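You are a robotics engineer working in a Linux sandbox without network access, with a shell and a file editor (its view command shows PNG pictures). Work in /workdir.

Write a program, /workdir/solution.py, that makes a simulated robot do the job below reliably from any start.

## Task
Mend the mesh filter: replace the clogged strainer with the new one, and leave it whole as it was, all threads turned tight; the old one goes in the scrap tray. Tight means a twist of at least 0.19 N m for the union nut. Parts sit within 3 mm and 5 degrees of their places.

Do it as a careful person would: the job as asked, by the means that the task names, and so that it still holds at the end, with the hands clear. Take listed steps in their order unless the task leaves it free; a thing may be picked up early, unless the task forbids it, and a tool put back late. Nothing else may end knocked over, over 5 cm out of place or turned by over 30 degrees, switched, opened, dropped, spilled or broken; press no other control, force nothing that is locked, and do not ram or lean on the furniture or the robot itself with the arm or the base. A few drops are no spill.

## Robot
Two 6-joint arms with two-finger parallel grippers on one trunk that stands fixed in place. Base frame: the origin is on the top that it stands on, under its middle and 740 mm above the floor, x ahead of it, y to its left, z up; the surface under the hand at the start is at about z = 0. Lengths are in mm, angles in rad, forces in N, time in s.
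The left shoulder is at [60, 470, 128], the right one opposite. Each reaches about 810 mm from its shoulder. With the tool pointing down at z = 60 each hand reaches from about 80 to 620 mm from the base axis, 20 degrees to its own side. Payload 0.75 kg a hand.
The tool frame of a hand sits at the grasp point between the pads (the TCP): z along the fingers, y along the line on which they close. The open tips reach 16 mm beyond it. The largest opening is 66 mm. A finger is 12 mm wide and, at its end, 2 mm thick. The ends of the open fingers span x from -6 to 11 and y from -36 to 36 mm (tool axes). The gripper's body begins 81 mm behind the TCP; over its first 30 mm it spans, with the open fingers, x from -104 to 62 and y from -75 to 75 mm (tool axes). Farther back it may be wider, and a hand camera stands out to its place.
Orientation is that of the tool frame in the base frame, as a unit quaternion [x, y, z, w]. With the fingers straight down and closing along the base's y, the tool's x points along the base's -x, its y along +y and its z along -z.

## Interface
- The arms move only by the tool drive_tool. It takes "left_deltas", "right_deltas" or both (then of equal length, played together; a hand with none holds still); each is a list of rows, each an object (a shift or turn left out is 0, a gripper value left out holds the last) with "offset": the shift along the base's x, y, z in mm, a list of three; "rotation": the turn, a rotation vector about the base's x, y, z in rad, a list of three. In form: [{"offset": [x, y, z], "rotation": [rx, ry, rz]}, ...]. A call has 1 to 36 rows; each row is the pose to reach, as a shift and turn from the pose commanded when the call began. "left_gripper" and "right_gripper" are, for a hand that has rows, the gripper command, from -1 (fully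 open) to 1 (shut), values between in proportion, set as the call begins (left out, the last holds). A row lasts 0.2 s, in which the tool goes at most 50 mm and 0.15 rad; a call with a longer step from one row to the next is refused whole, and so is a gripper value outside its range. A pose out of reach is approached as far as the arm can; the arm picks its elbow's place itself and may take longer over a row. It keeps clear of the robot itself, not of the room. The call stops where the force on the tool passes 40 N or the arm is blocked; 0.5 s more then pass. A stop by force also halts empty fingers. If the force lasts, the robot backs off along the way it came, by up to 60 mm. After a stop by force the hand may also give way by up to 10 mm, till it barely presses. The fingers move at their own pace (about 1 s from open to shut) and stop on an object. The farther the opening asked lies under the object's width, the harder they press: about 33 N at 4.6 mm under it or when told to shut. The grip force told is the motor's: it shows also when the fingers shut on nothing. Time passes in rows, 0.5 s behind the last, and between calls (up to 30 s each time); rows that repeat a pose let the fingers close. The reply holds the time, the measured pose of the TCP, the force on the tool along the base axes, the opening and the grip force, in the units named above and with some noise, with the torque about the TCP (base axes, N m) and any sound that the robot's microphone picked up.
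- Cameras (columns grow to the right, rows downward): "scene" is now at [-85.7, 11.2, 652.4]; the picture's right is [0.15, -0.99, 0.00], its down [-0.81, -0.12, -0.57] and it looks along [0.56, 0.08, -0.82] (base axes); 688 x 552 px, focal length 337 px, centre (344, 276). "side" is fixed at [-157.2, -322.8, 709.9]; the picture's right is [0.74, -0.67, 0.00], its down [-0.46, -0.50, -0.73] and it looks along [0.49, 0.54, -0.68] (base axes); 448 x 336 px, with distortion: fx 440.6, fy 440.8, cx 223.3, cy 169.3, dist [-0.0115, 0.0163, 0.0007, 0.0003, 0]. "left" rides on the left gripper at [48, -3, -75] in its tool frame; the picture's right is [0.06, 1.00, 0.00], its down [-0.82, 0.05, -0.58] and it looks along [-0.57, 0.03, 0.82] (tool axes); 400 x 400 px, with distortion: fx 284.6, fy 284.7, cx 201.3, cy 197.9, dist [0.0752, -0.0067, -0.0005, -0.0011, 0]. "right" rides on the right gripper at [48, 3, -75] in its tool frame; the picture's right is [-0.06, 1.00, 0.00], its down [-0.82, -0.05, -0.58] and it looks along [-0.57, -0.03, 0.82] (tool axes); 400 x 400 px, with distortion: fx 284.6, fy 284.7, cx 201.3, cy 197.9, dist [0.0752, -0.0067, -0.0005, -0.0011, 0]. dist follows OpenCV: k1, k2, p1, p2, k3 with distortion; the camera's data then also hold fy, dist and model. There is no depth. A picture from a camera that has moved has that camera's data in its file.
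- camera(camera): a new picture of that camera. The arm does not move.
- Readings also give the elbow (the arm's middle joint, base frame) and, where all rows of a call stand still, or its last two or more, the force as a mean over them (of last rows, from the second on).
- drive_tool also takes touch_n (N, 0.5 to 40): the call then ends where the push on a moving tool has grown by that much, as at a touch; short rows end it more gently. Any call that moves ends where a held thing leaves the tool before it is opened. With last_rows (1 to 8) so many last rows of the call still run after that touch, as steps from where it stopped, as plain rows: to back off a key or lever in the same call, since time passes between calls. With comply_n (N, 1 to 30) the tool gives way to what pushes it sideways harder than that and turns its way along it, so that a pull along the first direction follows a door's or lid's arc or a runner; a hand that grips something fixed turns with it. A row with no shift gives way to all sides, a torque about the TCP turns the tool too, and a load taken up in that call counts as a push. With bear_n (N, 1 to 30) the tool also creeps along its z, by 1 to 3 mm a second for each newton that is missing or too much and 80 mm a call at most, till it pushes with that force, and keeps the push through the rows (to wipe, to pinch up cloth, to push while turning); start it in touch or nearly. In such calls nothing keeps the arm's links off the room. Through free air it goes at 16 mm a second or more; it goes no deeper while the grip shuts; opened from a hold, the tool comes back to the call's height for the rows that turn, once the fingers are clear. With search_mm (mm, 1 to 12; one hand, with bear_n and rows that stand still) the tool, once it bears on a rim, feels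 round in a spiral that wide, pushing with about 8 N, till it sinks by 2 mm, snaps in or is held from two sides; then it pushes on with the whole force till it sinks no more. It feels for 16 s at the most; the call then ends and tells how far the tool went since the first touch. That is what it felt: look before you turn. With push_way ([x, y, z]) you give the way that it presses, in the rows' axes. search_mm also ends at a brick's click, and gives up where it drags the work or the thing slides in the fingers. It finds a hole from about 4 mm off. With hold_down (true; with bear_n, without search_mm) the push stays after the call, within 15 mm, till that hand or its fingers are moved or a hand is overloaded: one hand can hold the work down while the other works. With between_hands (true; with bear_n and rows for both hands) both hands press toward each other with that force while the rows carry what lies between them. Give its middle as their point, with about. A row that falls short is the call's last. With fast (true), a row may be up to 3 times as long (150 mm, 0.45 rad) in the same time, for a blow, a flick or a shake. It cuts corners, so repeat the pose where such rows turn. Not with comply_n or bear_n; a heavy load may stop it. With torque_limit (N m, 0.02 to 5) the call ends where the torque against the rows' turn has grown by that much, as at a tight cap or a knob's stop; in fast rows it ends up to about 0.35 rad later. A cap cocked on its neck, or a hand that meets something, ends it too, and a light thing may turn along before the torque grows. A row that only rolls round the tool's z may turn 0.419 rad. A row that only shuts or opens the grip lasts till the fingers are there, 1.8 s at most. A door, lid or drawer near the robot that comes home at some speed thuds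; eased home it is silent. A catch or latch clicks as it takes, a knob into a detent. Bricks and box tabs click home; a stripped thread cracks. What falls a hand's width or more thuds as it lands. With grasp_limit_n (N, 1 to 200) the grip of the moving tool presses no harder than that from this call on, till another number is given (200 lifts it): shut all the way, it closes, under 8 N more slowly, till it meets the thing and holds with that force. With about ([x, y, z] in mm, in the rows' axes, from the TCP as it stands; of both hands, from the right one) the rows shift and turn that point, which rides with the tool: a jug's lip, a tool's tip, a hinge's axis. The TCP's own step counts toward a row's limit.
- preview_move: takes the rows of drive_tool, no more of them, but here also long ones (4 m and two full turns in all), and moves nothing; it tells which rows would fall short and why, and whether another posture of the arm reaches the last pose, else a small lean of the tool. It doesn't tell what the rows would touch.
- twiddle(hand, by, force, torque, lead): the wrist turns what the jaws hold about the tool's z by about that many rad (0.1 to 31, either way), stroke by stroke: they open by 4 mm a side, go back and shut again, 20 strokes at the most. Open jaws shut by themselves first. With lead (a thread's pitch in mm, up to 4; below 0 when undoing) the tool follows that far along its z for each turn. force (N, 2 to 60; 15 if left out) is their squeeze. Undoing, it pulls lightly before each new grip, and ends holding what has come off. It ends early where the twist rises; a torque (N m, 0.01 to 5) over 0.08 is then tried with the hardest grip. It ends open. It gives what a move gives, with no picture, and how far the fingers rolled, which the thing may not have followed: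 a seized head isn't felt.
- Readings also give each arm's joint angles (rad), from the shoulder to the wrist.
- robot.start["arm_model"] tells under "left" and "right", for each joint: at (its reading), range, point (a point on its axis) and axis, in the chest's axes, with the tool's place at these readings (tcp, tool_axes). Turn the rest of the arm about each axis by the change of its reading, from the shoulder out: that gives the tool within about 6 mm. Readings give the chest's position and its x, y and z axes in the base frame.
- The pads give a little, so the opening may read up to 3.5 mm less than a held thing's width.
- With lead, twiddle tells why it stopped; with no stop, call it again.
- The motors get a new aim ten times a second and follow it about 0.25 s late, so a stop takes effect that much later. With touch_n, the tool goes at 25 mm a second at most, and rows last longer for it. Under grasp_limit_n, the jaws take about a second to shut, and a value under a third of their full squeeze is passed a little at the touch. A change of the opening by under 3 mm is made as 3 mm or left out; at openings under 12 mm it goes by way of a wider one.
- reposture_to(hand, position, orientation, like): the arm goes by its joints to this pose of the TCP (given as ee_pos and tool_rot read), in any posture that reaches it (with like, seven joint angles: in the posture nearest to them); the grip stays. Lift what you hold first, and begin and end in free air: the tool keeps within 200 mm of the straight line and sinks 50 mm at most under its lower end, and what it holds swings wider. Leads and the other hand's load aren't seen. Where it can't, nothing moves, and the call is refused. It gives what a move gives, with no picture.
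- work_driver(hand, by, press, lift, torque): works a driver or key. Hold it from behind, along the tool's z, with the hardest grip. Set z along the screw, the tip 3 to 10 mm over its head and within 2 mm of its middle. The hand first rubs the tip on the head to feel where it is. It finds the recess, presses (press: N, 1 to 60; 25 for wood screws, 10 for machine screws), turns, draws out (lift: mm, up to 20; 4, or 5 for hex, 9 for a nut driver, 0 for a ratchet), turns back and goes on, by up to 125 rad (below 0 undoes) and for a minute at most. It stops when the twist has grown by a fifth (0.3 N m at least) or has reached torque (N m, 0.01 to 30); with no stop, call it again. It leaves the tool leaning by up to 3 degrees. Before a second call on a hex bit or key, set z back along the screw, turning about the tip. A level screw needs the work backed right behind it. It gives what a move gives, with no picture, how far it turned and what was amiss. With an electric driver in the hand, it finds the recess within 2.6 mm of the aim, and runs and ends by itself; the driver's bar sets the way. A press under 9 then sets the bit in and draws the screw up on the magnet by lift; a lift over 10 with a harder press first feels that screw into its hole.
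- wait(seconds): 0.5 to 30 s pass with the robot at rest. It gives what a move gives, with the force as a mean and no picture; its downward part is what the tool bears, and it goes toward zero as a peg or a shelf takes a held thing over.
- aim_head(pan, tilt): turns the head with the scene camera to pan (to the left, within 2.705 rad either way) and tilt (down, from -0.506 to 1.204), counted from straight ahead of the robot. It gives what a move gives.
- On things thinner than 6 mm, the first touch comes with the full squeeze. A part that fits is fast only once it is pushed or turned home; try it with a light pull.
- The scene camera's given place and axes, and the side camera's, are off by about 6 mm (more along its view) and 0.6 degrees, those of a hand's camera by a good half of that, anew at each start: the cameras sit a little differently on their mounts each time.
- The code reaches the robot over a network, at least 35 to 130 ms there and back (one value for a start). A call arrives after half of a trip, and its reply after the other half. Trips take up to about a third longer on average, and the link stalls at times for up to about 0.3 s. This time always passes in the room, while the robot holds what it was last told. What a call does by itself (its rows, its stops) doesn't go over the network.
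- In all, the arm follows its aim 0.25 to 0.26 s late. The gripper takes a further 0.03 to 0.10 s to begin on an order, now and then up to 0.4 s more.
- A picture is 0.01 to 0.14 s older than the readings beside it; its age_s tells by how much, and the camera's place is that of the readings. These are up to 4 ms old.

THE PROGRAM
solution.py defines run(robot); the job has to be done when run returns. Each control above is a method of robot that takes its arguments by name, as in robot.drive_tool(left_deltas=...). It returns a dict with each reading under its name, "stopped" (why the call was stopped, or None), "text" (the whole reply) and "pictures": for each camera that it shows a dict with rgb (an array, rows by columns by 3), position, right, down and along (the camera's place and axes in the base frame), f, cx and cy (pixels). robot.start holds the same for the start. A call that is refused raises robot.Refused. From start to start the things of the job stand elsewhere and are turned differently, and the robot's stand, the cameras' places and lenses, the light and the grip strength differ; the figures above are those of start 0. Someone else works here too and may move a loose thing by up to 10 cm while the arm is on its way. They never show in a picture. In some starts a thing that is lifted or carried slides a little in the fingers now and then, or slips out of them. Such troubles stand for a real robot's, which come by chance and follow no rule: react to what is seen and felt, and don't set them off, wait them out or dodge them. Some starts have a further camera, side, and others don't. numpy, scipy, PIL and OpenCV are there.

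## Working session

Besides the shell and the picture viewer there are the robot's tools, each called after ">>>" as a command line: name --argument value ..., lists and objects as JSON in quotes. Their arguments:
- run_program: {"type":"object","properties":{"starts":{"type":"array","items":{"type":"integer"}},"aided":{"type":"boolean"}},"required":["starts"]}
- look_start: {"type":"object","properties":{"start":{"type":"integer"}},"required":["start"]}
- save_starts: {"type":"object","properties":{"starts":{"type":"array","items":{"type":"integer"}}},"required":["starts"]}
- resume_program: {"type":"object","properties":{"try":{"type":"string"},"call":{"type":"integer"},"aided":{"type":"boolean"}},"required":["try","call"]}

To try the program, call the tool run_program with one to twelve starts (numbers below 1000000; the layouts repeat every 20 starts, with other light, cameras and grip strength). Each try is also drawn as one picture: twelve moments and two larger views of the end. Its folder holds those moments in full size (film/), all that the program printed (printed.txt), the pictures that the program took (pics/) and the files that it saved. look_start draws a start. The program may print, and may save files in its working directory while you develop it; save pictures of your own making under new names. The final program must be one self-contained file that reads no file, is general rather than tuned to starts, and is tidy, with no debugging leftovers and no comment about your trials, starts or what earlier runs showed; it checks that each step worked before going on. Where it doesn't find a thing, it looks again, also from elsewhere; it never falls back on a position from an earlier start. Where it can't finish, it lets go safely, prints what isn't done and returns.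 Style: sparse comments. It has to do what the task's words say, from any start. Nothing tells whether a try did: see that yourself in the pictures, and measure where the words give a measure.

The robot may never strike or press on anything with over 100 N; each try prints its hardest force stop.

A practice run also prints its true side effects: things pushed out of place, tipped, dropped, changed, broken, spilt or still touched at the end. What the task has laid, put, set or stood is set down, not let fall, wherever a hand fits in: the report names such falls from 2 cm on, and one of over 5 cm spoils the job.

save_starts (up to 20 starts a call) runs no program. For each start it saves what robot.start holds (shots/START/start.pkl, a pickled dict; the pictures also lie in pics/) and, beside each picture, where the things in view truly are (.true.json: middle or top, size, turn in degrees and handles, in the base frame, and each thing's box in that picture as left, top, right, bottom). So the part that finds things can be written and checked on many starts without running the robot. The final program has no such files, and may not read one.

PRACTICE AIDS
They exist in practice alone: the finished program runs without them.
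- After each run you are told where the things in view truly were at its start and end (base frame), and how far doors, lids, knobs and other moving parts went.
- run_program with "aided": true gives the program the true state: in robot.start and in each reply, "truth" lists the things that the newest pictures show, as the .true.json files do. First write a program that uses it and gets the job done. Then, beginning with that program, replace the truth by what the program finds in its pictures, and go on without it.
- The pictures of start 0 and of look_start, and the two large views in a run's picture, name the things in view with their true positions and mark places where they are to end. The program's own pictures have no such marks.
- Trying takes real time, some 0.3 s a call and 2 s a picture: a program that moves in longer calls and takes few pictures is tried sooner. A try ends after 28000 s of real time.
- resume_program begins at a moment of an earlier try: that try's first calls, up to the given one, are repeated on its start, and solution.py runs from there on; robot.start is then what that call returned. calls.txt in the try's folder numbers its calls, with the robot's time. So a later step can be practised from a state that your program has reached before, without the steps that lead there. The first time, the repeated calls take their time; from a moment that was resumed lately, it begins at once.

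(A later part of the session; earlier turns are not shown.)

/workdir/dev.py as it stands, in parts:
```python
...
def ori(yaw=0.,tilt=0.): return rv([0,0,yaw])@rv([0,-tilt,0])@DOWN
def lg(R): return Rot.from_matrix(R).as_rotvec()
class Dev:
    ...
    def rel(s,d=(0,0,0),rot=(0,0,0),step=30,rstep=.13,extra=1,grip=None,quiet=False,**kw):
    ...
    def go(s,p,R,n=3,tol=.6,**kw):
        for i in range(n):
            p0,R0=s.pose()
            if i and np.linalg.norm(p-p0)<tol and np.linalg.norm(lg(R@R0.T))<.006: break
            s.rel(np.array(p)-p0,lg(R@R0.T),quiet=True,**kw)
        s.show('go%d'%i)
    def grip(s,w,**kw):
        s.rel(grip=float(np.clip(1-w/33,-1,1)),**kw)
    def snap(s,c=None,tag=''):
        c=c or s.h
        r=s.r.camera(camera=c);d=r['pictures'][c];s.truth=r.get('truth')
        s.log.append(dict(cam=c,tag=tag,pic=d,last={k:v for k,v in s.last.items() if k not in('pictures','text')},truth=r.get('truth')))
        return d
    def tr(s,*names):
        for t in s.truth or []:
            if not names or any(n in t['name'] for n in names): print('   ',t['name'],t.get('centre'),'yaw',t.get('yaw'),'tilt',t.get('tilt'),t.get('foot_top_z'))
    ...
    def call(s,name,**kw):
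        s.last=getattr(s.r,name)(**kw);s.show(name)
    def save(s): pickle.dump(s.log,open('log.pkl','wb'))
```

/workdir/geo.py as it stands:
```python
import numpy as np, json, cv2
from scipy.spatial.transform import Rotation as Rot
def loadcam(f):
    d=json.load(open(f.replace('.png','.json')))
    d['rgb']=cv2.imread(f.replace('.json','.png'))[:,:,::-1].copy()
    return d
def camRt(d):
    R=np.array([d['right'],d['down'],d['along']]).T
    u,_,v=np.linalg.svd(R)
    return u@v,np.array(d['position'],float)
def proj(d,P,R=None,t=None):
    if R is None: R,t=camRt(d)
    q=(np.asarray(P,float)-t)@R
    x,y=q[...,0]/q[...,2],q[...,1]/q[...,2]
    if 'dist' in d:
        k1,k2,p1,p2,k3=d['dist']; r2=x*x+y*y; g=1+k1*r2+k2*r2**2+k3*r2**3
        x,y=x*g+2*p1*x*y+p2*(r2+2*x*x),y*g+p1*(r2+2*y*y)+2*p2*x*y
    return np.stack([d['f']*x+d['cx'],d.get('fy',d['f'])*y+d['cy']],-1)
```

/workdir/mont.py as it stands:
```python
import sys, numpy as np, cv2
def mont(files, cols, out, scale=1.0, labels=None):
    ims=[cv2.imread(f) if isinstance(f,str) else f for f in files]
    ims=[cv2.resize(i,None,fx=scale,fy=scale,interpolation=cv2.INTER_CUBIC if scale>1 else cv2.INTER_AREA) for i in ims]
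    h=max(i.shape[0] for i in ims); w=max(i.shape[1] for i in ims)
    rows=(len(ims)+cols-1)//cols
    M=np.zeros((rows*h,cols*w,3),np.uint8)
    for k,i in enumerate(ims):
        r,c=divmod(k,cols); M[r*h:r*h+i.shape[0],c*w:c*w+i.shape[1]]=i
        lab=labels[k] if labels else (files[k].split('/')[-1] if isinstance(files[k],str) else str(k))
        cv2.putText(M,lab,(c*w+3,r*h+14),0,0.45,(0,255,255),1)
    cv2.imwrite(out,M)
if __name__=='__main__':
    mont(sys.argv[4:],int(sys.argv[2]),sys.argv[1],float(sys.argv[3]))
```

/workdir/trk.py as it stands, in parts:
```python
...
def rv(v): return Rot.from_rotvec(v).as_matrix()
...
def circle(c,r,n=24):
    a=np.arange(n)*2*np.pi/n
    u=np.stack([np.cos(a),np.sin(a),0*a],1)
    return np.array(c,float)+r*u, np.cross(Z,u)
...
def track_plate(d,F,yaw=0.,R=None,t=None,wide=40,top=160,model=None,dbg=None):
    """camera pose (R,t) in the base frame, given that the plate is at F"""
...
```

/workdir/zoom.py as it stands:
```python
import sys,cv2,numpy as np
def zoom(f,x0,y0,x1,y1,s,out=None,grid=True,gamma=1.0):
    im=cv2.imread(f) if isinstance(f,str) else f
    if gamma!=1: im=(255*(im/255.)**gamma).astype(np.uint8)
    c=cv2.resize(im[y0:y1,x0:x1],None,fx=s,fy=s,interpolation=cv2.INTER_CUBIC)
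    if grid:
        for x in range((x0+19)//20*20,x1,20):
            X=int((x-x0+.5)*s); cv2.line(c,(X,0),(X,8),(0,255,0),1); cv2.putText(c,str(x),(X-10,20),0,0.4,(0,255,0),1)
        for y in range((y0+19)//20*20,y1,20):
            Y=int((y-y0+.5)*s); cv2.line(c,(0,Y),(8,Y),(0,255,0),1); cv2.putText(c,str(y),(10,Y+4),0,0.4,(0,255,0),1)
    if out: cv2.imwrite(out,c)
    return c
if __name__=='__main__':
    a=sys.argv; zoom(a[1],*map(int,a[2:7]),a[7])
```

View /workdir/v/a.png

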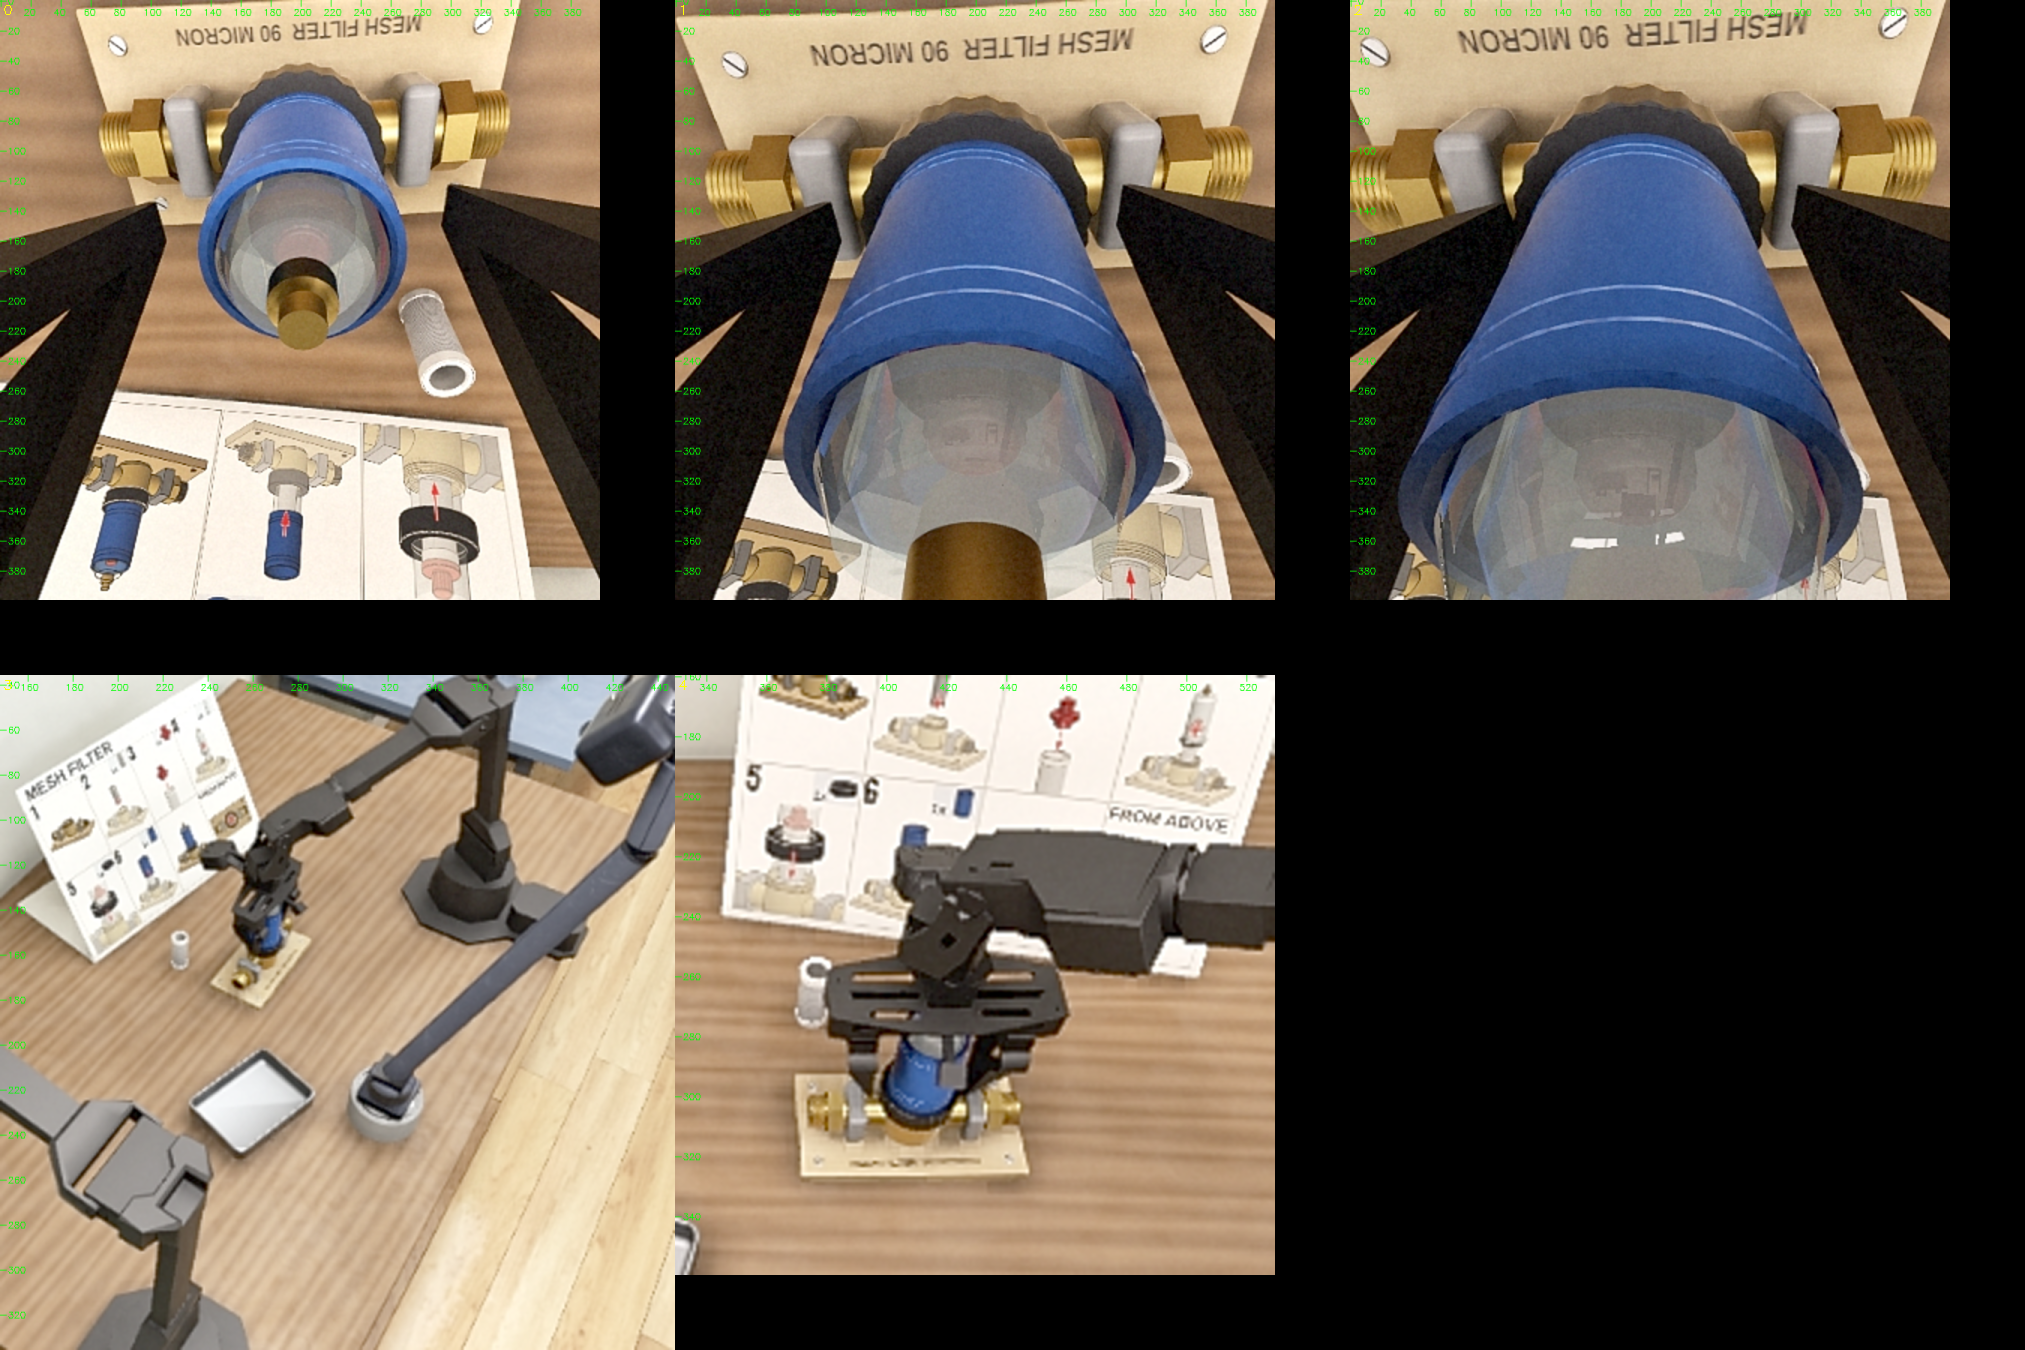

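```bash
cd /workdir; python3 - <<'E'
from dev import *
L=pickle.load(open('runs/003_start3/log.pkl','rb'))
def ray(d,uv):
    K=np.array([[d['f'],0,d['cx']],[0,d['fy'],d['cy']],[0,0,1]])
    xy=cv2.undistortPoints(np.array(uv,float).reshape(-1,1,2),K,np.array(d['dist'])).reshape(-1,2)
    return np.c_[xy,np.ones(len(xy))]
for l in L:
    if l['cam']!='right': continue
    d=l['pic'];R,t=camRt(d);p=np.array(l['last']['right_ee_pos']);Rt=Rot.from_quat(l['last']['right_tool_rot']).as_matrix()
    o=track_plate(d,(280,-150),R=rv(np.radians([-.2,-2.1,1.6]))@R,wide=16)
    E=o['R']@R.T
    print('cam in tool',(t-p)@Rt,'read',p,'true tcp',o['t']+E@(p-t),np.degrees(lg(E)),o['n'],np.sqrt(np.diag(o['cov']))[3:])
Rc=Rt.T@R;tc=(t-p)@Rt
for a,b in [((103.5,135),(298,122.5)),((110,160),(294,149))]:
    r=ray(d,[a,b])@Rc.T
    s=np.linalg.lstsq(np.c_[-r[0],r[1]],[0,66,0],rcond=None)[0]
    print(tc+s[0]*r[0],tc+s[1]*r[1])
from zoom import *; from mont import mont
f='runs/003_start3/pics/004_right.png'
mont([zoom(f,0,100,160,400,4,gamma=.45),zoom(f,240,100,400,400,4,gamma=.45)],2,'v/a.png')
E
```

```text
Traceback (most recent call last):
  File "<stdin>", line 10, in <module>
  File "/workdir/trk.py", line 46, in track_plate
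    C=(t-F)@Y
       ~^~
TypeError: unsupported operand type(s) for -: 'NoneType' and 'float'
```

View /workdir/v/a.png

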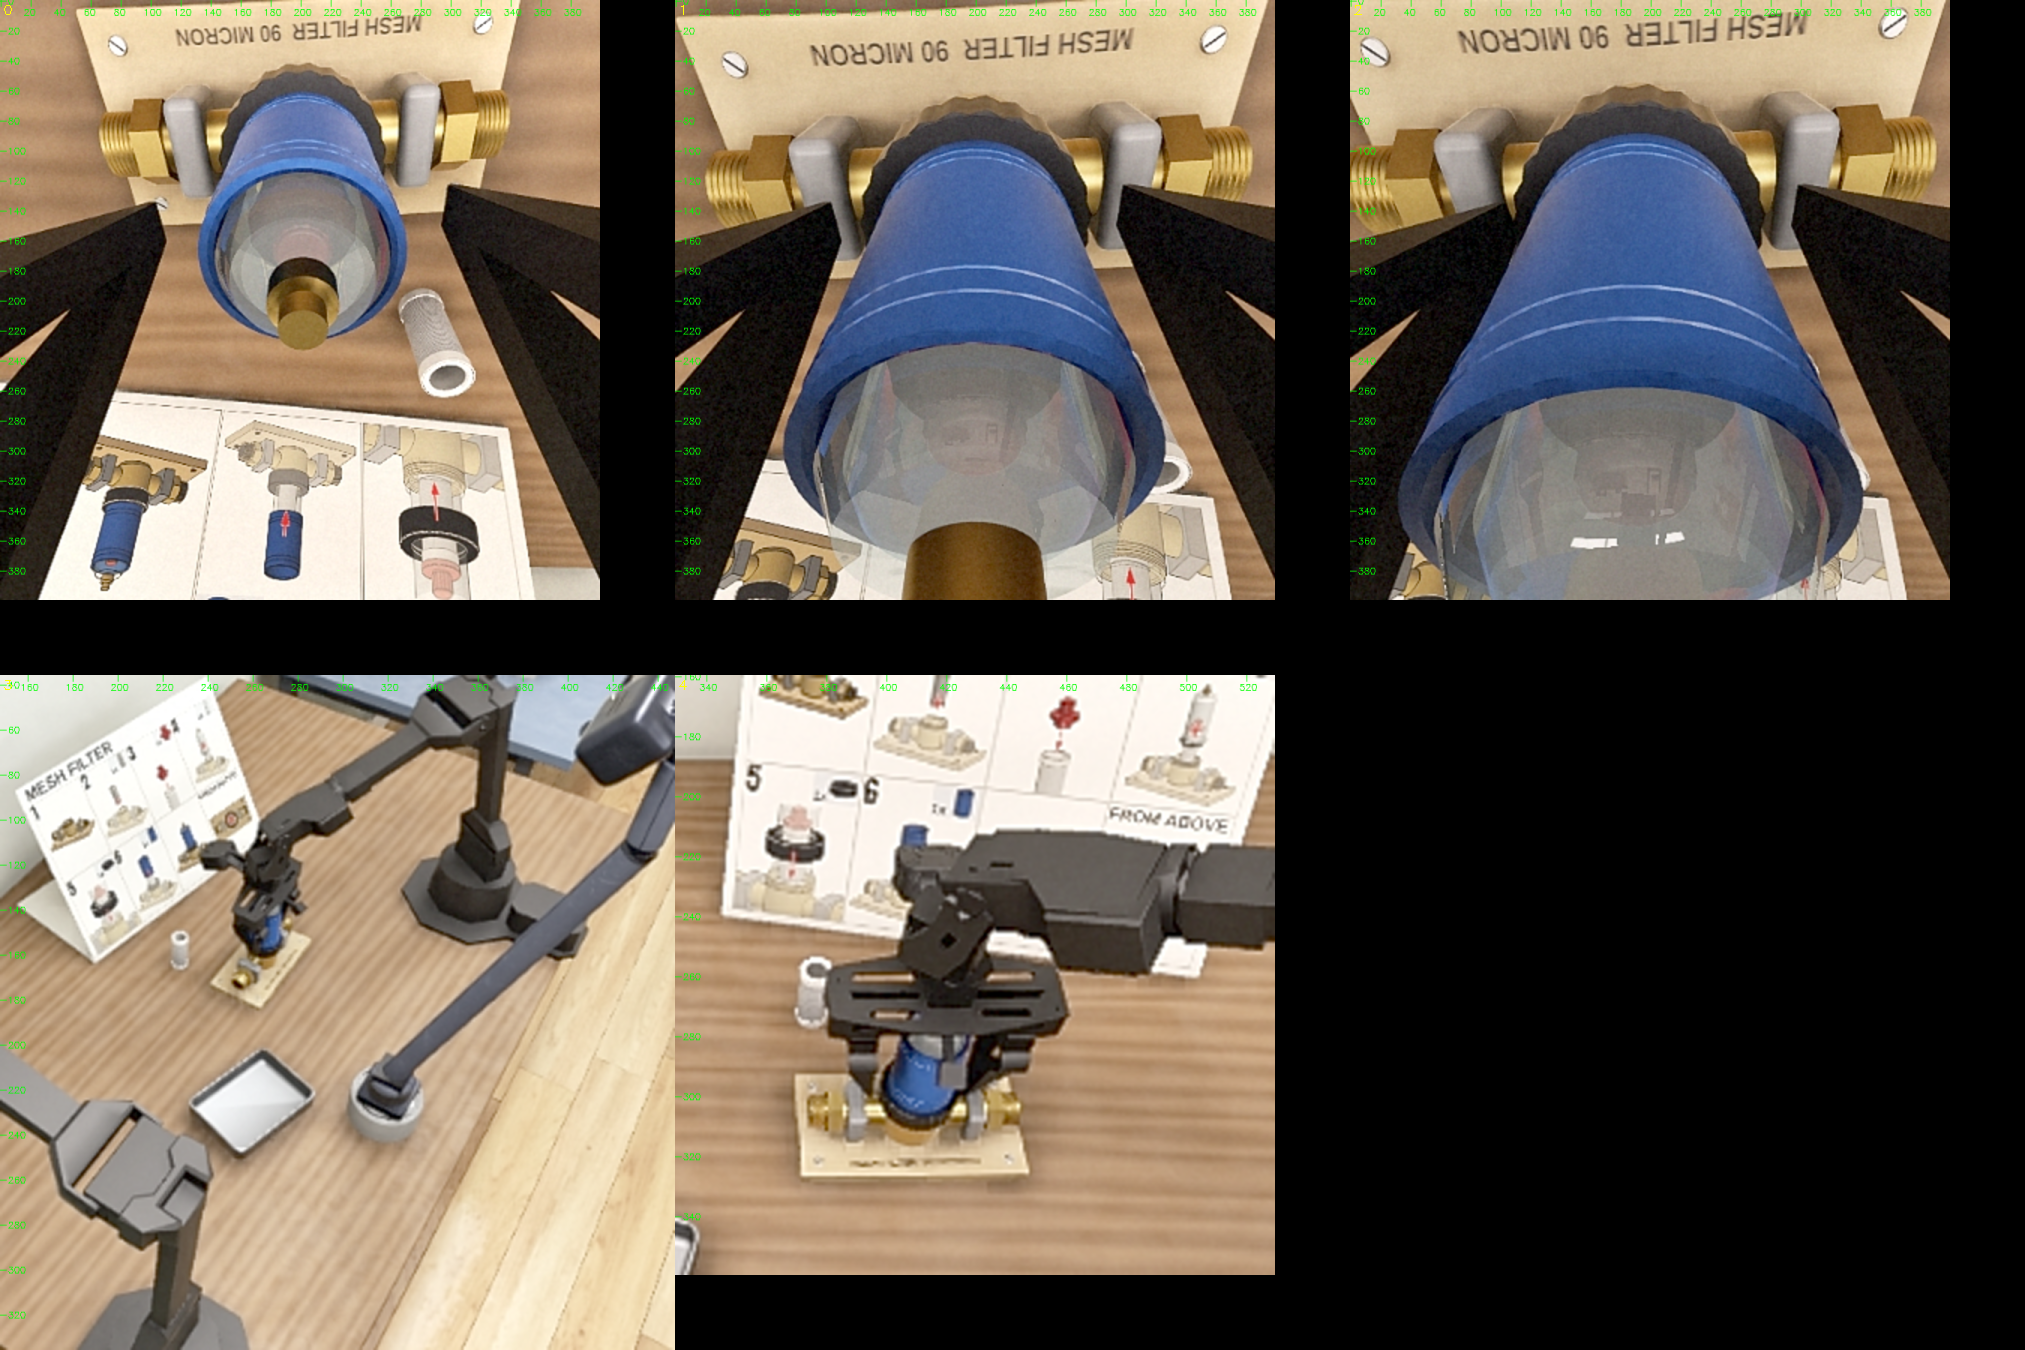

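```bash
cd /workdir; cat >> geo.py <<'E'
def ray(d,uv):
    K=np.array([[d['f'],0,d['cx']],[0,d.get('fy',d['f']),d['cy']],[0,0,1]])
    xy=cv2.undistortPoints(np.array(uv,float).reshape(-1,1,2),K,np.array(d.get('dist',[0.]*5))).reshape(-1,2)
    return np.c_[xy,np.ones(len(xy))]
E
python3 - <<'E'
from dev import *
from geo import ray
L=pickle.load(open('runs/003_start3/log.pkl','rb'))
for l in L:
    if l['cam']!='right': continue
    d=l['pic'];R,t=camRt(d);p=np.array(l['last']['right_ee_pos']);Rt=Rot.from_quat(l['last']['right_tool_rot']).as_matrix()
    o=track_plate(d,(280,-150),R=rv(np.radians([-.2,-2.1,1.6]))@R,t=t,wide=16)
    E=o['R']@R.T
    print('cam in tool',(t-p)@Rt,'read',p,'true tcp',o['t']+E@(p-t),np.degrees(lg(E)),o['n'],np.sqrt(np.diag(o['cov']))[3:])
    Rc=Rt.T@R;tc=(t-p)@Rt;d0=d
for a,b in [((103.5,135),(298,122.5)),((110,160),(294,149))]:
    r=ray(d0,[a,b])@Rc.T
    s=np.linalg.lstsq(np.c_[-r[0],r[1]],[0,66,0],rcond=None)[0]
    print(tc+s[0]*r[0],tc+s[1]*r[1])
from zoom import *; from mont import mont
f='runs/003_start3/pics/004_right.png'
mont([zoom(f,0,100,160,400,4,gamma=.45),zoom(f,240,100,400,400,4,gamma=.45)],2,'v/a.png',.7)
E
```

```text
cam in tool [ 47.44   4.4  -75.6 ] read [ 235.1 -149.   230.2] true tcp [ 239.76 -148.51  231.97] [-0.08 -2.13  1.67] 123 [0.74 1.21 0.33]
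cam in tool [ 47.35   4.38 -75.55] read [ 230.3 -150.   229.4] true tcp [ 235.12 -148.5   230.8 ] [-0.28 -2.05  1.55] 123 [0.77 1.27 0.35]
cam in tool [ 47.32   4.31 -75.64] read [ 275.5 -151.4  187.4] true tcp [ 279.61 -151.02  188.43] [-0.38 -2.16  1.87] 52 [0.99 1.03 0.22]
cam in tool [ 47.06   4.64 -75.83] read [ 274.8 -151.9  137.4] true tcp [ 279.42 -150.5   138.18] [-0.66 -1.79  2.08] 53 [0.65 0.87 0.14]
cam in tool [ 47.46   4.53 -75.53] read [ 274.8 -151.8   86.8] true tcp [ 278.67 -151.73   87.47] [ 0.11 -1.67  2.59] 55 [1.83 1.04 0.21]
cam in tool [ 47.1    4.61 -75.91] read [ 278.4 -149.6   78.4] true tcp [ 282.2  -143.33   77.48] [-2.54  0.83  4.63] 15 [2.19 3.57 0.27]
[ 10.18 -31.07  17.38] [10.44 34.93 17.48]
[  0.76 -31.19  17.17] [ 0.93 34.81 17.25]
```

View /workdir/v/a.png

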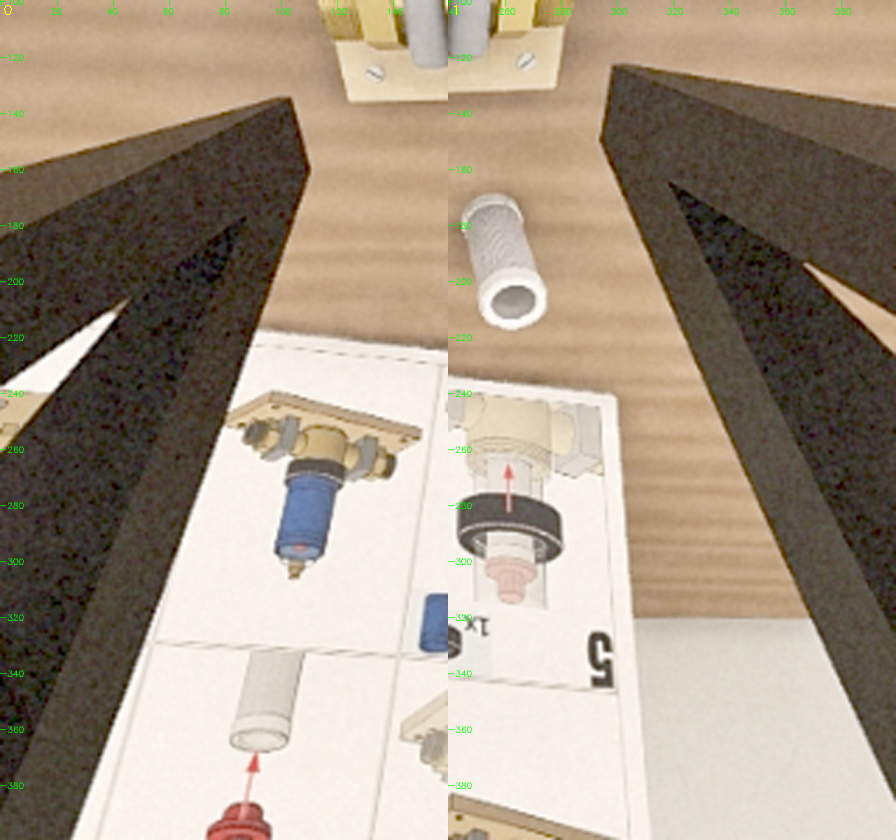

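```bash
cd /workdir; python3 - <<'E'
from dev import *
from geo import ray
from scipy.optimize import least_squares
L=pickle.load(open('runs/003_start3/log.pkl','rb'))
l=L[5]
d=l['pic'];R,t=camRt(d);p=np.array(l['last']['right_ee_pos']);Rt=Rot.from_quat(l['last']['right_tool_rot']).as_matrix()
for dr in ([0,-2,1.6],[-2,-2,1.6],[2,-2,1.6],[2,0,3],[2,-4,3]):
  for dy in (0,4):
    D=[]
    o=track_plate(d,(280,-150),R=rv(np.radians(dr))@R,t=t+[0,dy,0],wide=30,dbg=D)
    if o is None: continue
    E=o['R']@R.T
    print('true tcp',o['t']+E@(p-t),np.degrees(lg(E)),o['n'],np.sqrt(np.diag(o['cov']))[3:])
print(L[4]['last']['right_joint angles'],L[5]['last']['right_joint angles'])
E
```

```text
true tcp [ 267.23 -158.15   83.52] [ 2.66 -3.59  1.08] 24 [2.01 5.21 0.93]
true tcp [ 272.65 -146.18   78.33] [-1.47 -0.58  3.38] 27 [1.75 6.12 0.65]
true tcp [ 276.13 -143.56   90.04] [0.64 0.85 2.71] 17 [4.57 4.04 0.45]
true tcp [ 268.6  -156.48   78.86] [ 2.64 -3.38 -1.03] 17 [2.84 3.36 0.66]
true tcp [ 272.45 -146.77   78.69] [-1.33 -1.64  2.68] 17 [1.73 5.15 0.57]
true tcp [ 272.67 -146.42   78.35] [-1.35 -0.57  3.39] 25 [1.75 6.13 0.63]
true tcp [ 268.97 -124.89   70.61] [-12.8   -2.15   1.75] 37 [2.63 0.87 0.8 ]
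true tcp [ 269.08 -146.67   78.66] [-1.39 -1.55  2.64] 36 [1.67 1.43 0.37]
true tcp [ 289.01 -142.28   67.17] [0.24 7.16 8.55] 12 [1.84 5.3  3.28]
true tcp [ 287.51 -144.17   75.62] [-1.35  6.09  7.67] 12 [1.95 6.1  0.29]
[0.96, 0.19, 0.0, 1.812, 0.037, 1.159, 0.974] [0.956, 0.201, 0.0, 1.826, 0.035, 1.114, 0.974]
```

```bash
cd /workdir; python3 - <<'E'
from dev import *
from geo import ray
from scipy.optimize import least_squares
from zoom import *; from mont import mont
L=pickle.load(open('runs/003_start3/log.pkl','rb'))
out=[]
for l in L[3:6]:
    d=l['pic'];R,t=camRt(d);p=np.array(l['last']['right_ee_pos'])
    im=d['rgb'].astype(float);blue=((im[...,2]-im[...,0])/(im.sum(2)+30))
    m=(cv2.GaussianBlur(blue,(0,0),1)>.15).astype(np.uint8)
    m=cv2.morphologyEx(m,cv2.MORPH_CLOSE,np.ones((5,5),np.uint8))
    c=max(cv2.findContours(m,cv2.RETR_EXTERNAL,cv2.CHAIN_APPROX_NONE)[0],key=len)
    hull=cv2.convexHull(c)[:,0].astype(float)
    g=im.min(2); 
    scr={3:[(78.5,30.5),(321,16.5)],4:[(40,43),(359,27)],5:[(17,35),(362,16)]}[[id(x) for x in L].index(id(l))]
    def res(x):
        R1=rv(x[:3])@R;t1=t+x[3:]
        a=proj(d,[[247,-223,11],[247,-77,11]],R1,t1)-scr
        pts=np.vstack([circle((280,-150,66),22.5,180)[0],circle((280,-150,132),23,180)[0]])
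        h=cv2.convexHull(proj(d,pts,R1,t1).astype(np.float32))
        e=[cv2.pointPolygonTest(h,tuple(q),True) for q in hull if q[1]<330]
        return np.r_[a.ravel()*3,np.array(e)-.5]
    s=least_squares(res,[0,-.035,.03,0,0,0],x_scale=[.01]*3+[1]*3,diff_step=None,loss='soft_l1',jac=lambda x:np.stack([(res(x+e)-res(x-e))/(2*e.sum()) for e in np.diag([1e-3]*3+[.1]*3)],1))
    E=rv(s.x[:3]);print('read',p,'true',t+s.x[3:]+E@(p-t),np.degrees(s.x[:3]),np.abs(s.fun).mean())
E
```

```text
read [ 274.8 -151.9  137.4] true [ 279.77 -151.75  138.89] [-0.06 -1.46  2.46] 0.910696847876743
read [ 274.8 -151.8   86.8] true [ 279.03 -151.38   88.98] [-0.13 -1.41  2.76] 1.6130176526386883
read [ 278.4 -149.6   78.4] true [ 281.99 -148.9    81.97] [-0.13 -1.29  2.82] 1.5721681729898567
```

```bash
cd /workdir; cat runs/003_start3/calls.txt | tr '\n' ';'; cat > solution.py <<'E'
import sys; sys.path.insert(0,'/workdir')
from dev import *
def run(robot):
    D=Dev(robot,E={'right':(rv(np.radians([-.27,-1.9,2.0])),np.array([4.3,.5,1.]))});F=np.array([280,-150,0.])
    for dx,dy in ((0,-2),(6,-2),(12,-2),(-6,-2),(-12,-2)):
        print('--',dx,dy)
        D.go(F+[dx,dy,100],ori())
        D.go(F+[dx,dy,90],ori(),n=2)
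        for i in range(14):
            D.rel([0,0,-2])
            if D.last['right_force'][2]>8.5: break
        D.snap();D.tr('bowl','sleeve')
        D.rel([0,0,20])
    D.save()
E
```

```text
1 2.2 s drive_tool;2 3.1 s drive_tool;3 4.1 s drive_tool;4 4.2 s camera;5 5.3 s drive_tool;6 6.3 s drive_tool;7 7.2 s drive_tool;8 7.3 s camera;9 8.8 s drive_tool;10 9.8 s drive_tool;11 10.8 s drive_tool;12 10.9 s camera;13 12.1 s drive_tool;14 13.1 s drive_tool;15 14.1 s drive_tool;16 14.1 s camera;17 15.3 s drive_tool;18 16.3 s drive_tool;19 17.3 s drive_tool;20 17.3 s camera;21 18.3 s drive_tool;22 19.3 s drive_tool;23 20.3 s drive_tool;24 21.3 s drive_tool;25 22.3 s drive_tool;26 23.2 s drive_tool;27 23.3 s camera;28 23.4 s camera;29 23.5 s camera;
```

>>> resume_program --try "003_start3" --call 16 --aided true

```text
start 3: the program ran to its end; ended at 78 s after 69 calls; force stops 0; side effects: none; picture: runs/004_start3/film.png
truly, at the start (base frame, mm): new strainer middle [392.0, -83.0, 31.0], turned -17.0 degrees; swirl plug middle [280.0, -150.0, 117.0], turned -90.0 degrees; filter bowl middle [280.0, -150.0, 103.0], turned -90.0 degrees; light guard sleeve middle [280.0, -150.0, 99.0], turned -90.0 degrees; union nut middle [280.0, -150.0, 57.0], turned -90.0 degrees; sieve scrap top [158.0, 96.0, 4.0], turned -107.0 degrees; filter leaflet middle [559.0, -234.0, 133.0], turned -101.0 degrees
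truly, at the end (base frame, mm): new strainer middle [392.0, -83.0, 31.0], turned -17.0 degrees; swirl plug middle [280.0, -150.0, 117.0], turned -90.0 degrees; filter bowl middle [280.0, -151.0, 103.0], turned -90.0 degrees; light guard sleeve middle [280.0, -150.0, 99.0], turned -90.0 degrees; union nut middle [280.0, -150.0, 57.0], turned -90.0 degrees; sieve scrap top [158.0, 96.0, 4.0], turned -107.0 degrees; scrap tray middle [158.0, 96.0, 15.0], turned -107.0 degrees; filter leaflet middle [559.0, -234.0, 133.0], turned -101.0 degrees
eve [280.0, -150.0, 99.0] yaw -90.0 tilt 0 [66.0, 132.0]
rel p [ 290.1 -155.5   89.8] z [ -0.5   -0.51 -57.3 ] roll 0.948 F [-1.0, -0.1, -5.8] T [0.28, -0.13, -0.03] w 66.0 0.1 t 56.1 
-- -6 -2
go2 p [ 273.6 -152.5  100.1] z [  0.18  -0.15 -57.3 ] roll 0.997 F [5.2, 6.3, 0.1] T [-0.02, -0.03, 0.05] w 66.0 0.1 t 59.0 
go1 p [ 273.8 -152.8   90.4] z [ -0.05   0.07 -57.3 ] roll 0.986 F [-1.8, -2.6, 2.5] T [-0.22, 0.24, 0.0] w 66.0 0.1 t 61.1 
rel p [ 274.  -152.3   89. ] z [ -0.05   0.07 -57.3 ] roll 0.986 F [-0.4, -1.6, 2.8] T [-0.17, 0.2, -0.04] w 66.0 0.1 t 62.0 
rel p [ 274.6 -151.5   88.6] z [  0.06   0.42 -57.3 ] roll 0.986 F [0.1, 1.5, 4.7] T [-0.21, 0.18, -0.02] w 66.0 0.2 t 63.0 
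rel p [ 275.  -151.4   86.5] z [  0.06   0.42 -57.3 ] roll 0.986 F [2.0, 0.9, 5.4] T [-0.17, 0.19, -0.02] w 66.0 0.1 t 64.0 
rel p [ 275.  -151.7   83.7] z [  0.06   0.3  -57.3 ] roll 0.986 F [1.1, 1.9, 4.2] T [-0.2, 0.17, -0.01] w 66.0 0.0 t 65.0 
rel p [ 275.6 -151.1   83.5] z [  0.29   0.54 -57.3 ] roll 0.986 F [1.1, 2.3, 12.7] T [-0.07, -0.08, -0.02] w 66.0 0.1 t 66.0 
    filter bowl [280.0, -150.0, 103.0] yaw -90.0 tilt 0 [50.0, 156.0]
    light guard sleeve [280.0, -150.0, 99.0] yaw -90.0 tilt 0 [66.0, 132.0]
rel p [ 272.2 -155.6   88.7] z [ -0.83  -1.21 -57.28] roll 0.986 F [0.4, 1.0, -5.6] T [0.27, -0.11, -0.06] w 66.0 0.1 t 67.0 
-- -12 -2
go2 p [ 268.5 -150.5  101.6] z [  0.06   0.3  -57.3 ] roll 1.002 F [3.8, 4.3, -1.1] T [-0.27, 0.11, 0.03] w 66.0 0.0 t 70.0 
go1 p [ 268.  -151.1   92.3] z [  0.4    0.43 -57.3 ] roll 1.007 F [1.3, 1.1, 3.5] T [0.14, 0.0, -0.01] w 66.0 0.0 t 71.9 
rel p [ 267.4 -151.8   90.8] z [  0.18   0.08 -57.3 ] roll 1.007 F [1.2, 1.5, 4.9] T [-0.21, 0.18, -0.02] w 66.0 0.0 t 72.9 
rel p [ 267.3 -152.1   88.3] z [  0.18   0.19 -57.3 ] roll 1.007 F [0.7, 0.7, 4.2] T [-0.19, 0.18, -0.01] w 66.0 0.1 t 73.9 
rel p [ 267.5 -152.    86.2] z [  0.29   0.19 -57.3 ] roll 1.007 F [1.4, 0.0, 4.8] T [-0.2, 0.13, -0.02] w 66.0 0.1 t 74.9 
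rel p [ 267.5 -152.3   84.3] z [  0.29   0.19 -57.3 ] roll 1.007 F [1.2, 0.9, 3.9] T [-0.23, 0.17, -0.01] w 66.0 0.1 t 75.9 
rel p [ 267.7 -151.7   83.5] z [  0.4    0.31 -57.3 ] roll 1.007 F [-0.3, -0.5, 9.6] T [-0.06, -0.01, -0.04] w 66.0 0.1 t 77.0 
    filter bowl [280.0, -150.0, 103.0] yaw -90.0 tilt 0 [50.0, 156.0]
    light guard sleeve [280.0, -150.0, 99.0] yaw -90.0 tilt 0 [66.0, 132.0]
rel p [ 265.  -155.6   88.7] z [ -0.6   -1.31 -57.28] roll 1.007 F [0.3, -0.1, -4.8] T [0.27, -0.1, -0.07] w 66.0 0.1 t 78.0
```

```bash
cd /workdir; head -48 runs/004_start3/printed.txt | cut -c1-130; python3 mont.py v/a.png 5 0.8 $(ls runs/004_start3/pics/*right.png | tail -5)
```

```text
-- 0 -2
go2 p [ 279.2 -151.8   97.6] z [ -0.16   0.07 -57.3 ] roll 0.979 F [2.4, 3.1, 2.8] T [-0.19, 0.2, 0.0] w 66.0 0.0 t 17.3 
go1 p [ 280.7 -153.4   89.1] z [ -0.04  -0.38 -57.3 ] roll 0.983 F [-0.9, -0.9, 1.6] T [-0.15, 0.17, 0.0] w 66.0 0.1 t 19.2 
rel p [ 281.  -152.8   87. ] z [ -0.04  -0.38 -57.3 ] roll 0.983 F [0.0, -0.1, 2.7] T [-0.18, 0.24, 0.01] w 66.0 0.1 t 20.2 
rel p [ 281.8 -151.8   85.6] z [  0.07  -0.15 -57.3 ] roll 0.983 F [1.2, 2.1, 5.0] T [-0.21, 0.2, -0.02] w 66.0 0.0 t 21.2 
rel p [ 281.8 -152.    84. ] z [  0.18  -0.15 -57.3 ] roll 0.983 F [1.3, 0.9, 3.5] T [-0.19, 0.21, 0.02] w 66.0 0.0 t 22.2 
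rel p [ 281.6 -152.1   82.2] z [  0.18  -0.03 -57.3 ] roll 0.983 F [0.8, 1.6, 4.9] T [-0.19, 0.17, 0.03] w 66.0 0.0 t 23.1 
rel p [ 281.9 -151.8   80.6] z [  0.3    0.08 -57.3 ] roll 0.983 F [2.4, 0.4, 5.3] T [-0.22, 0.25, 0.01] w 66.0 0.0 t 24.1 
rel p [ 282.5 -151.7   79.9] z [  0.41   0.2  -57.3 ] roll 0.983 F [1.6, 1.8, 6.7] T [-0.21, 0.29, -0.06] w 66.0 0.1 t 25.1 
rel p [ 283.2 -151.5   79.2] z [  0.63   0.43 -57.29] roll 0.983 F [2.1, 1.2, 9.0] T [-0.18, 0.32, -0.02] w 66.0 0.1 t 26.1 
    filter bowl [280.0, -150.0, 103.0] yaw -90.0 tilt 0 [50.0, 156.0]
    light guard sleeve [280.0, -150.0, 99.0] yaw -90.0 tilt 0 [66.0, 132.0]
rel p [ 279.3 -155.3   84. ] z [ -0.6   -1.42 -57.28] roll 0.984 F [0.5, -0.2, -5.6] T [0.2, -0.17, 0.01] w 66.0 0.0 t 27.2 
-- 6 -2
go2 p [ 287.  -151.3  102.5] z [  0.18   0.08 -57.3 ] roll 0.974 F [4.3, 5.3, -1.2] T [-0.1, 0.17, -0.02] w 66.0 0.1 t 30.2 
go1 p [ 285.8 -151.6   94.5] z [  0.51   0.77 -57.29] roll 0.963 F [1.9, 1.4, 4.7] T [-0.28, 0.1, 0.0] w 66.0 0.1 t 32.2 
rel p [ 285.7 -151.4   93.2] z [  0.51   0.77 -57.29] roll 0.963 F [1.5, 0.0, 3.7] T [-0.27, 0.1, 0.08] w 66.0 0.0 t 33.2 
rel p [ 285.3 -151.8   91.1] z [  0.39   0.76 -57.29] roll 0.962 F [1.4, 1.9, 3.4] T [-0.25, 0.11, -0.03] w 66.0 0.0 t 34.2 
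rel p [ 285.5 -151.8   89.6] z [  0.51   0.77 -57.29] roll 0.962 F [1.0, 1.7, 4.4] T [-0.23, 0.15, 0.04] w 66.0 0.1 t 35.2 
rel p [ 284.8 -152.5   86.6] z [  0.51   0.77 -57.29] roll 0.962 F [1.2, 0.9, 3.7] T [-0.25, 0.11, 0.04] w 66.0 0.0 t 36.1 
rel p [ 285.2 -151.9   84.5] z [  0.51   0.77 -57.29] roll 0.962 F [1.6, 0.4, 4.4] T [-0.27, 0.08, -0.01] w 66.0 0.1 t 37.1 
rel p [ 285.2 -151.9   82.7] z [  0.51   0.77 -57.29] roll 0.962 F [0.8, 1.9, 3.1] T [-0.24, 0.1, 0.03] w 66.0 0.1 t 38.1 
rel p [ 285.  -151.3   81.4] z [  0.51   0.88 -57.29] roll 0.962 F [-0.1, 1.3, 7.3] T [-0.21, 0.05, 0.05] w 66.0 0.0 t 39.2 
rel p [ 285.2 -150.5   80.9] z [  0.62   1.11 -57.29] roll 0.962 F [-0.5, 1.6, 6.8] T [-0.21, 0.04, 0.04] w 66.0 0.0 t 40.2 
rel p [ 284.2 -149.6   79.7] z [  0.73   1.11 -57.28] roll 0.962 F [-0.5, -0.2, 9.3] T [-0.14, 0.0, 0.03] w 66.0 0.1 t 41.1 
    filter bowl [280.0, -150.0, 103.0] yaw -90.0 tilt 0 [50.0, 156.0]
    light guard sleeve [280.0, -150.0, 99.0] yaw -90.0 tilt 0 [66.0, 132.0]
rel p [ 281.  -153.3   84.5] z [ -0.5   -0.41 -57.3 ] roll 0.962 F [-1.3, -1.1, -4.9] T [0.24, -0.11, 0.01] w 66.0 0.0 t 42.2 
-- 12 -2
go2 p [ 292.8 -151.3  101.1] z [  0.07  -0.15 -57.3 ] roll 0.956 F [4.5, 5.5, -2.4] T [-0.1, 0.18, -0.05] w 66.0 0.1 t 45.2 
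go1 p [ 291.4 -152.4   92.7] z [  0.17   0.42 -57.3 ] roll 0.951 F [-2.9, -4.4, -0.3] T [0.14, -0.01, -0.05] w 66.0 0.1 t 47.2 
rel p [ 291.4 -152.3   92.7] z [  0.17   0.42 -57.3 ] roll 0.951 F [-1.0, -3.2, 1.0] T [-0.04, 0.09, -0.02] w 66.0 0.1 t 48.1 
rel p [ 292.6 -151.5   92.6] z [  0.51   0.77 -57.29] roll 0.949 F [1.1, 1.5, 3.9] T [-0.17, 0.23, -0.06] w 66.0 0.1 t 49.1 
rel p [ 292.5 -152.    91.2] z [  0.51   0.77 -57.29] roll 0.948 F [1.4, 2.0, 4.4] T [-0.19, 0.21, 0.0] w 66.0 0.1 t 50.1 
rel p [ 293.1 -151.8   89.4] z [  0.51   0.77 -57.29] roll 0.948 F [0.9, 0.4, 3.8] T [-0.19, 0.22, -0.01] w 66.0 0.1 t 51.1 
rel p [ 292.9 -152.    88. ] z [  0.62   0.88 -57.29] roll 0.948 F [1.5, 2.3, 5.0] T [-0.2, 0.21, -0.02] w 66.0 0.0 t 52.1 
rel p [ 293.4 -151.7   86.2] z [  0.62   0.88 -57.29] roll 0.948 F [1.2, 1.4, 4.0] T [-0.22, 0.17, -0.03] w 66.0 0.0 t 53.1 
rel p [ 293.2 -152.    84.8] z [  0.62   0.88 -57.29] roll 0.948 F [1.0, 1.9, 3.4] T [-0.17, 0.18, -0.01] w 66.0 0.3 t 54.1 
rel p [ 293.4 -151.6   83.7] z [  0.73   1.   -57.29] roll 0.946 F [0.6, 1.1, 12.0] T [-0.07, 0.09, 0.03] w 66.0 0.0 t 55.0 
    filter bowl [280.0, -150.0, 103.0] yaw -90.0 tilt 0 [50.0, 156.0]
    light guard sleeve [280.0, -150.0, 99.0] yaw -90.0 tilt 0 [66.0, 132.0]
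rel p [ 290.1 -155.5   89.8] z [ -0.5   -0.51 -57.3 ] roll 0.948 F [-1.0, -0.1, -5.8] T [0.28, -0.13, -0.03] w 66.0 0.1 t 56.1 
-- -6 -2
go2 p [ 273.6 -152.5  100.1] z [  0.18  -0.15 -57.3 ] roll 0.997 F [5.2, 6.3, 0.1] T [-0.02, -0.03, 0.05] w 66.0 0.1 t 59.0 
go1 p [ 273.8 -152.8   90.4] z [ -0.05   0.07 -57.3 ] roll 0.986 F [-1.8, -2.6, 2.5] T [-0.22, 0.24, 0.0] w 66.0 0.1 t 61.1 
rel p [ 274.  -152.3   89. ] z [ -0.05   0.07 -57.3 ] roll 0.986 F [-0.4, -1.6, 2.8] T [-0.17, 0.2, -0.04] w 66.0 0.1 t 62.0 
rel p [ 274.6 -151.5   88.6] z [  0.06   0.42 -57.3 ] roll 0.986 F [0.1, 1.5, 4.7] T [-0.21, 0.18, -0.02] w 66.0 0.2 t 63.0 
rel p [ 275.  -151.4   86.5] z [  0.06   0.42 -57.3 ] roll 0.986 F [2.0, 0.9, 5.4] T [-0.17, 0.19, -0.02] w 66.0 0.1 t 64.0 
```

View /workdir/v/a.png

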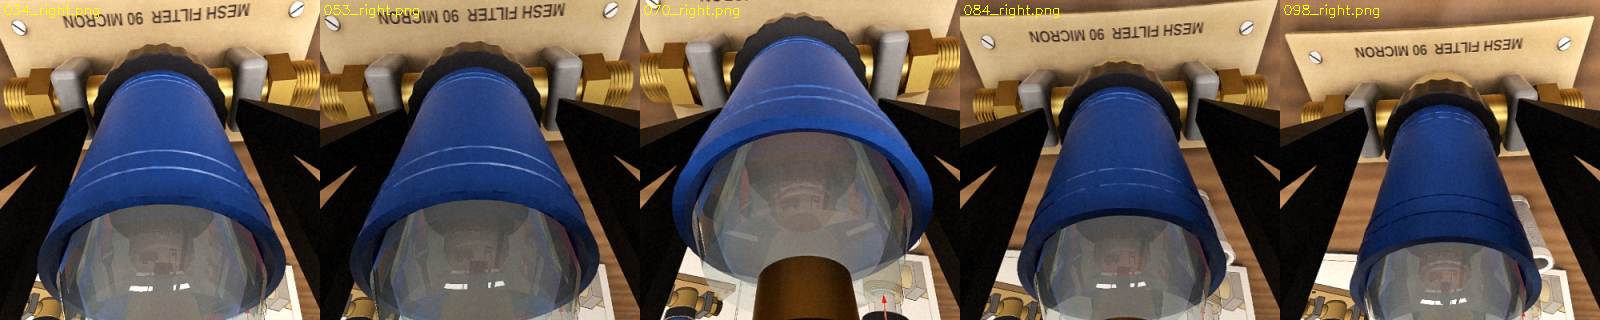

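```bash
cd /workdir; cat > solution.py <<'E'
import sys; sys.path.insert(0,'/workdir')
from dev import *
def run(robot):
    D=Dev(robot,E={'right':(rv(np.radians([-.27,-1.9,2.0])),np.array([4.3,.5,1.]))});F=np.array([280,-150,0.])
    D.go(F+[3,-1,100],ori())
    D.go(F+[3,-1,90],ori(),n=2)
    for i in range(14):
        D.rel([0,0,-2])
        if D.last['right_force'][2]>12: break
    D.snap();D.tr('bowl','sleeve')
    D.grip(0,grasp_limit_n=20);D.snap()
    D.call('twiddle',hand='right',by=-3.,force=25,lead=-2.);print(D.last['text']);D.snap();D.tr('bowl','sleeve','nut')
    D.save()
E
```

```text
(no output)
```

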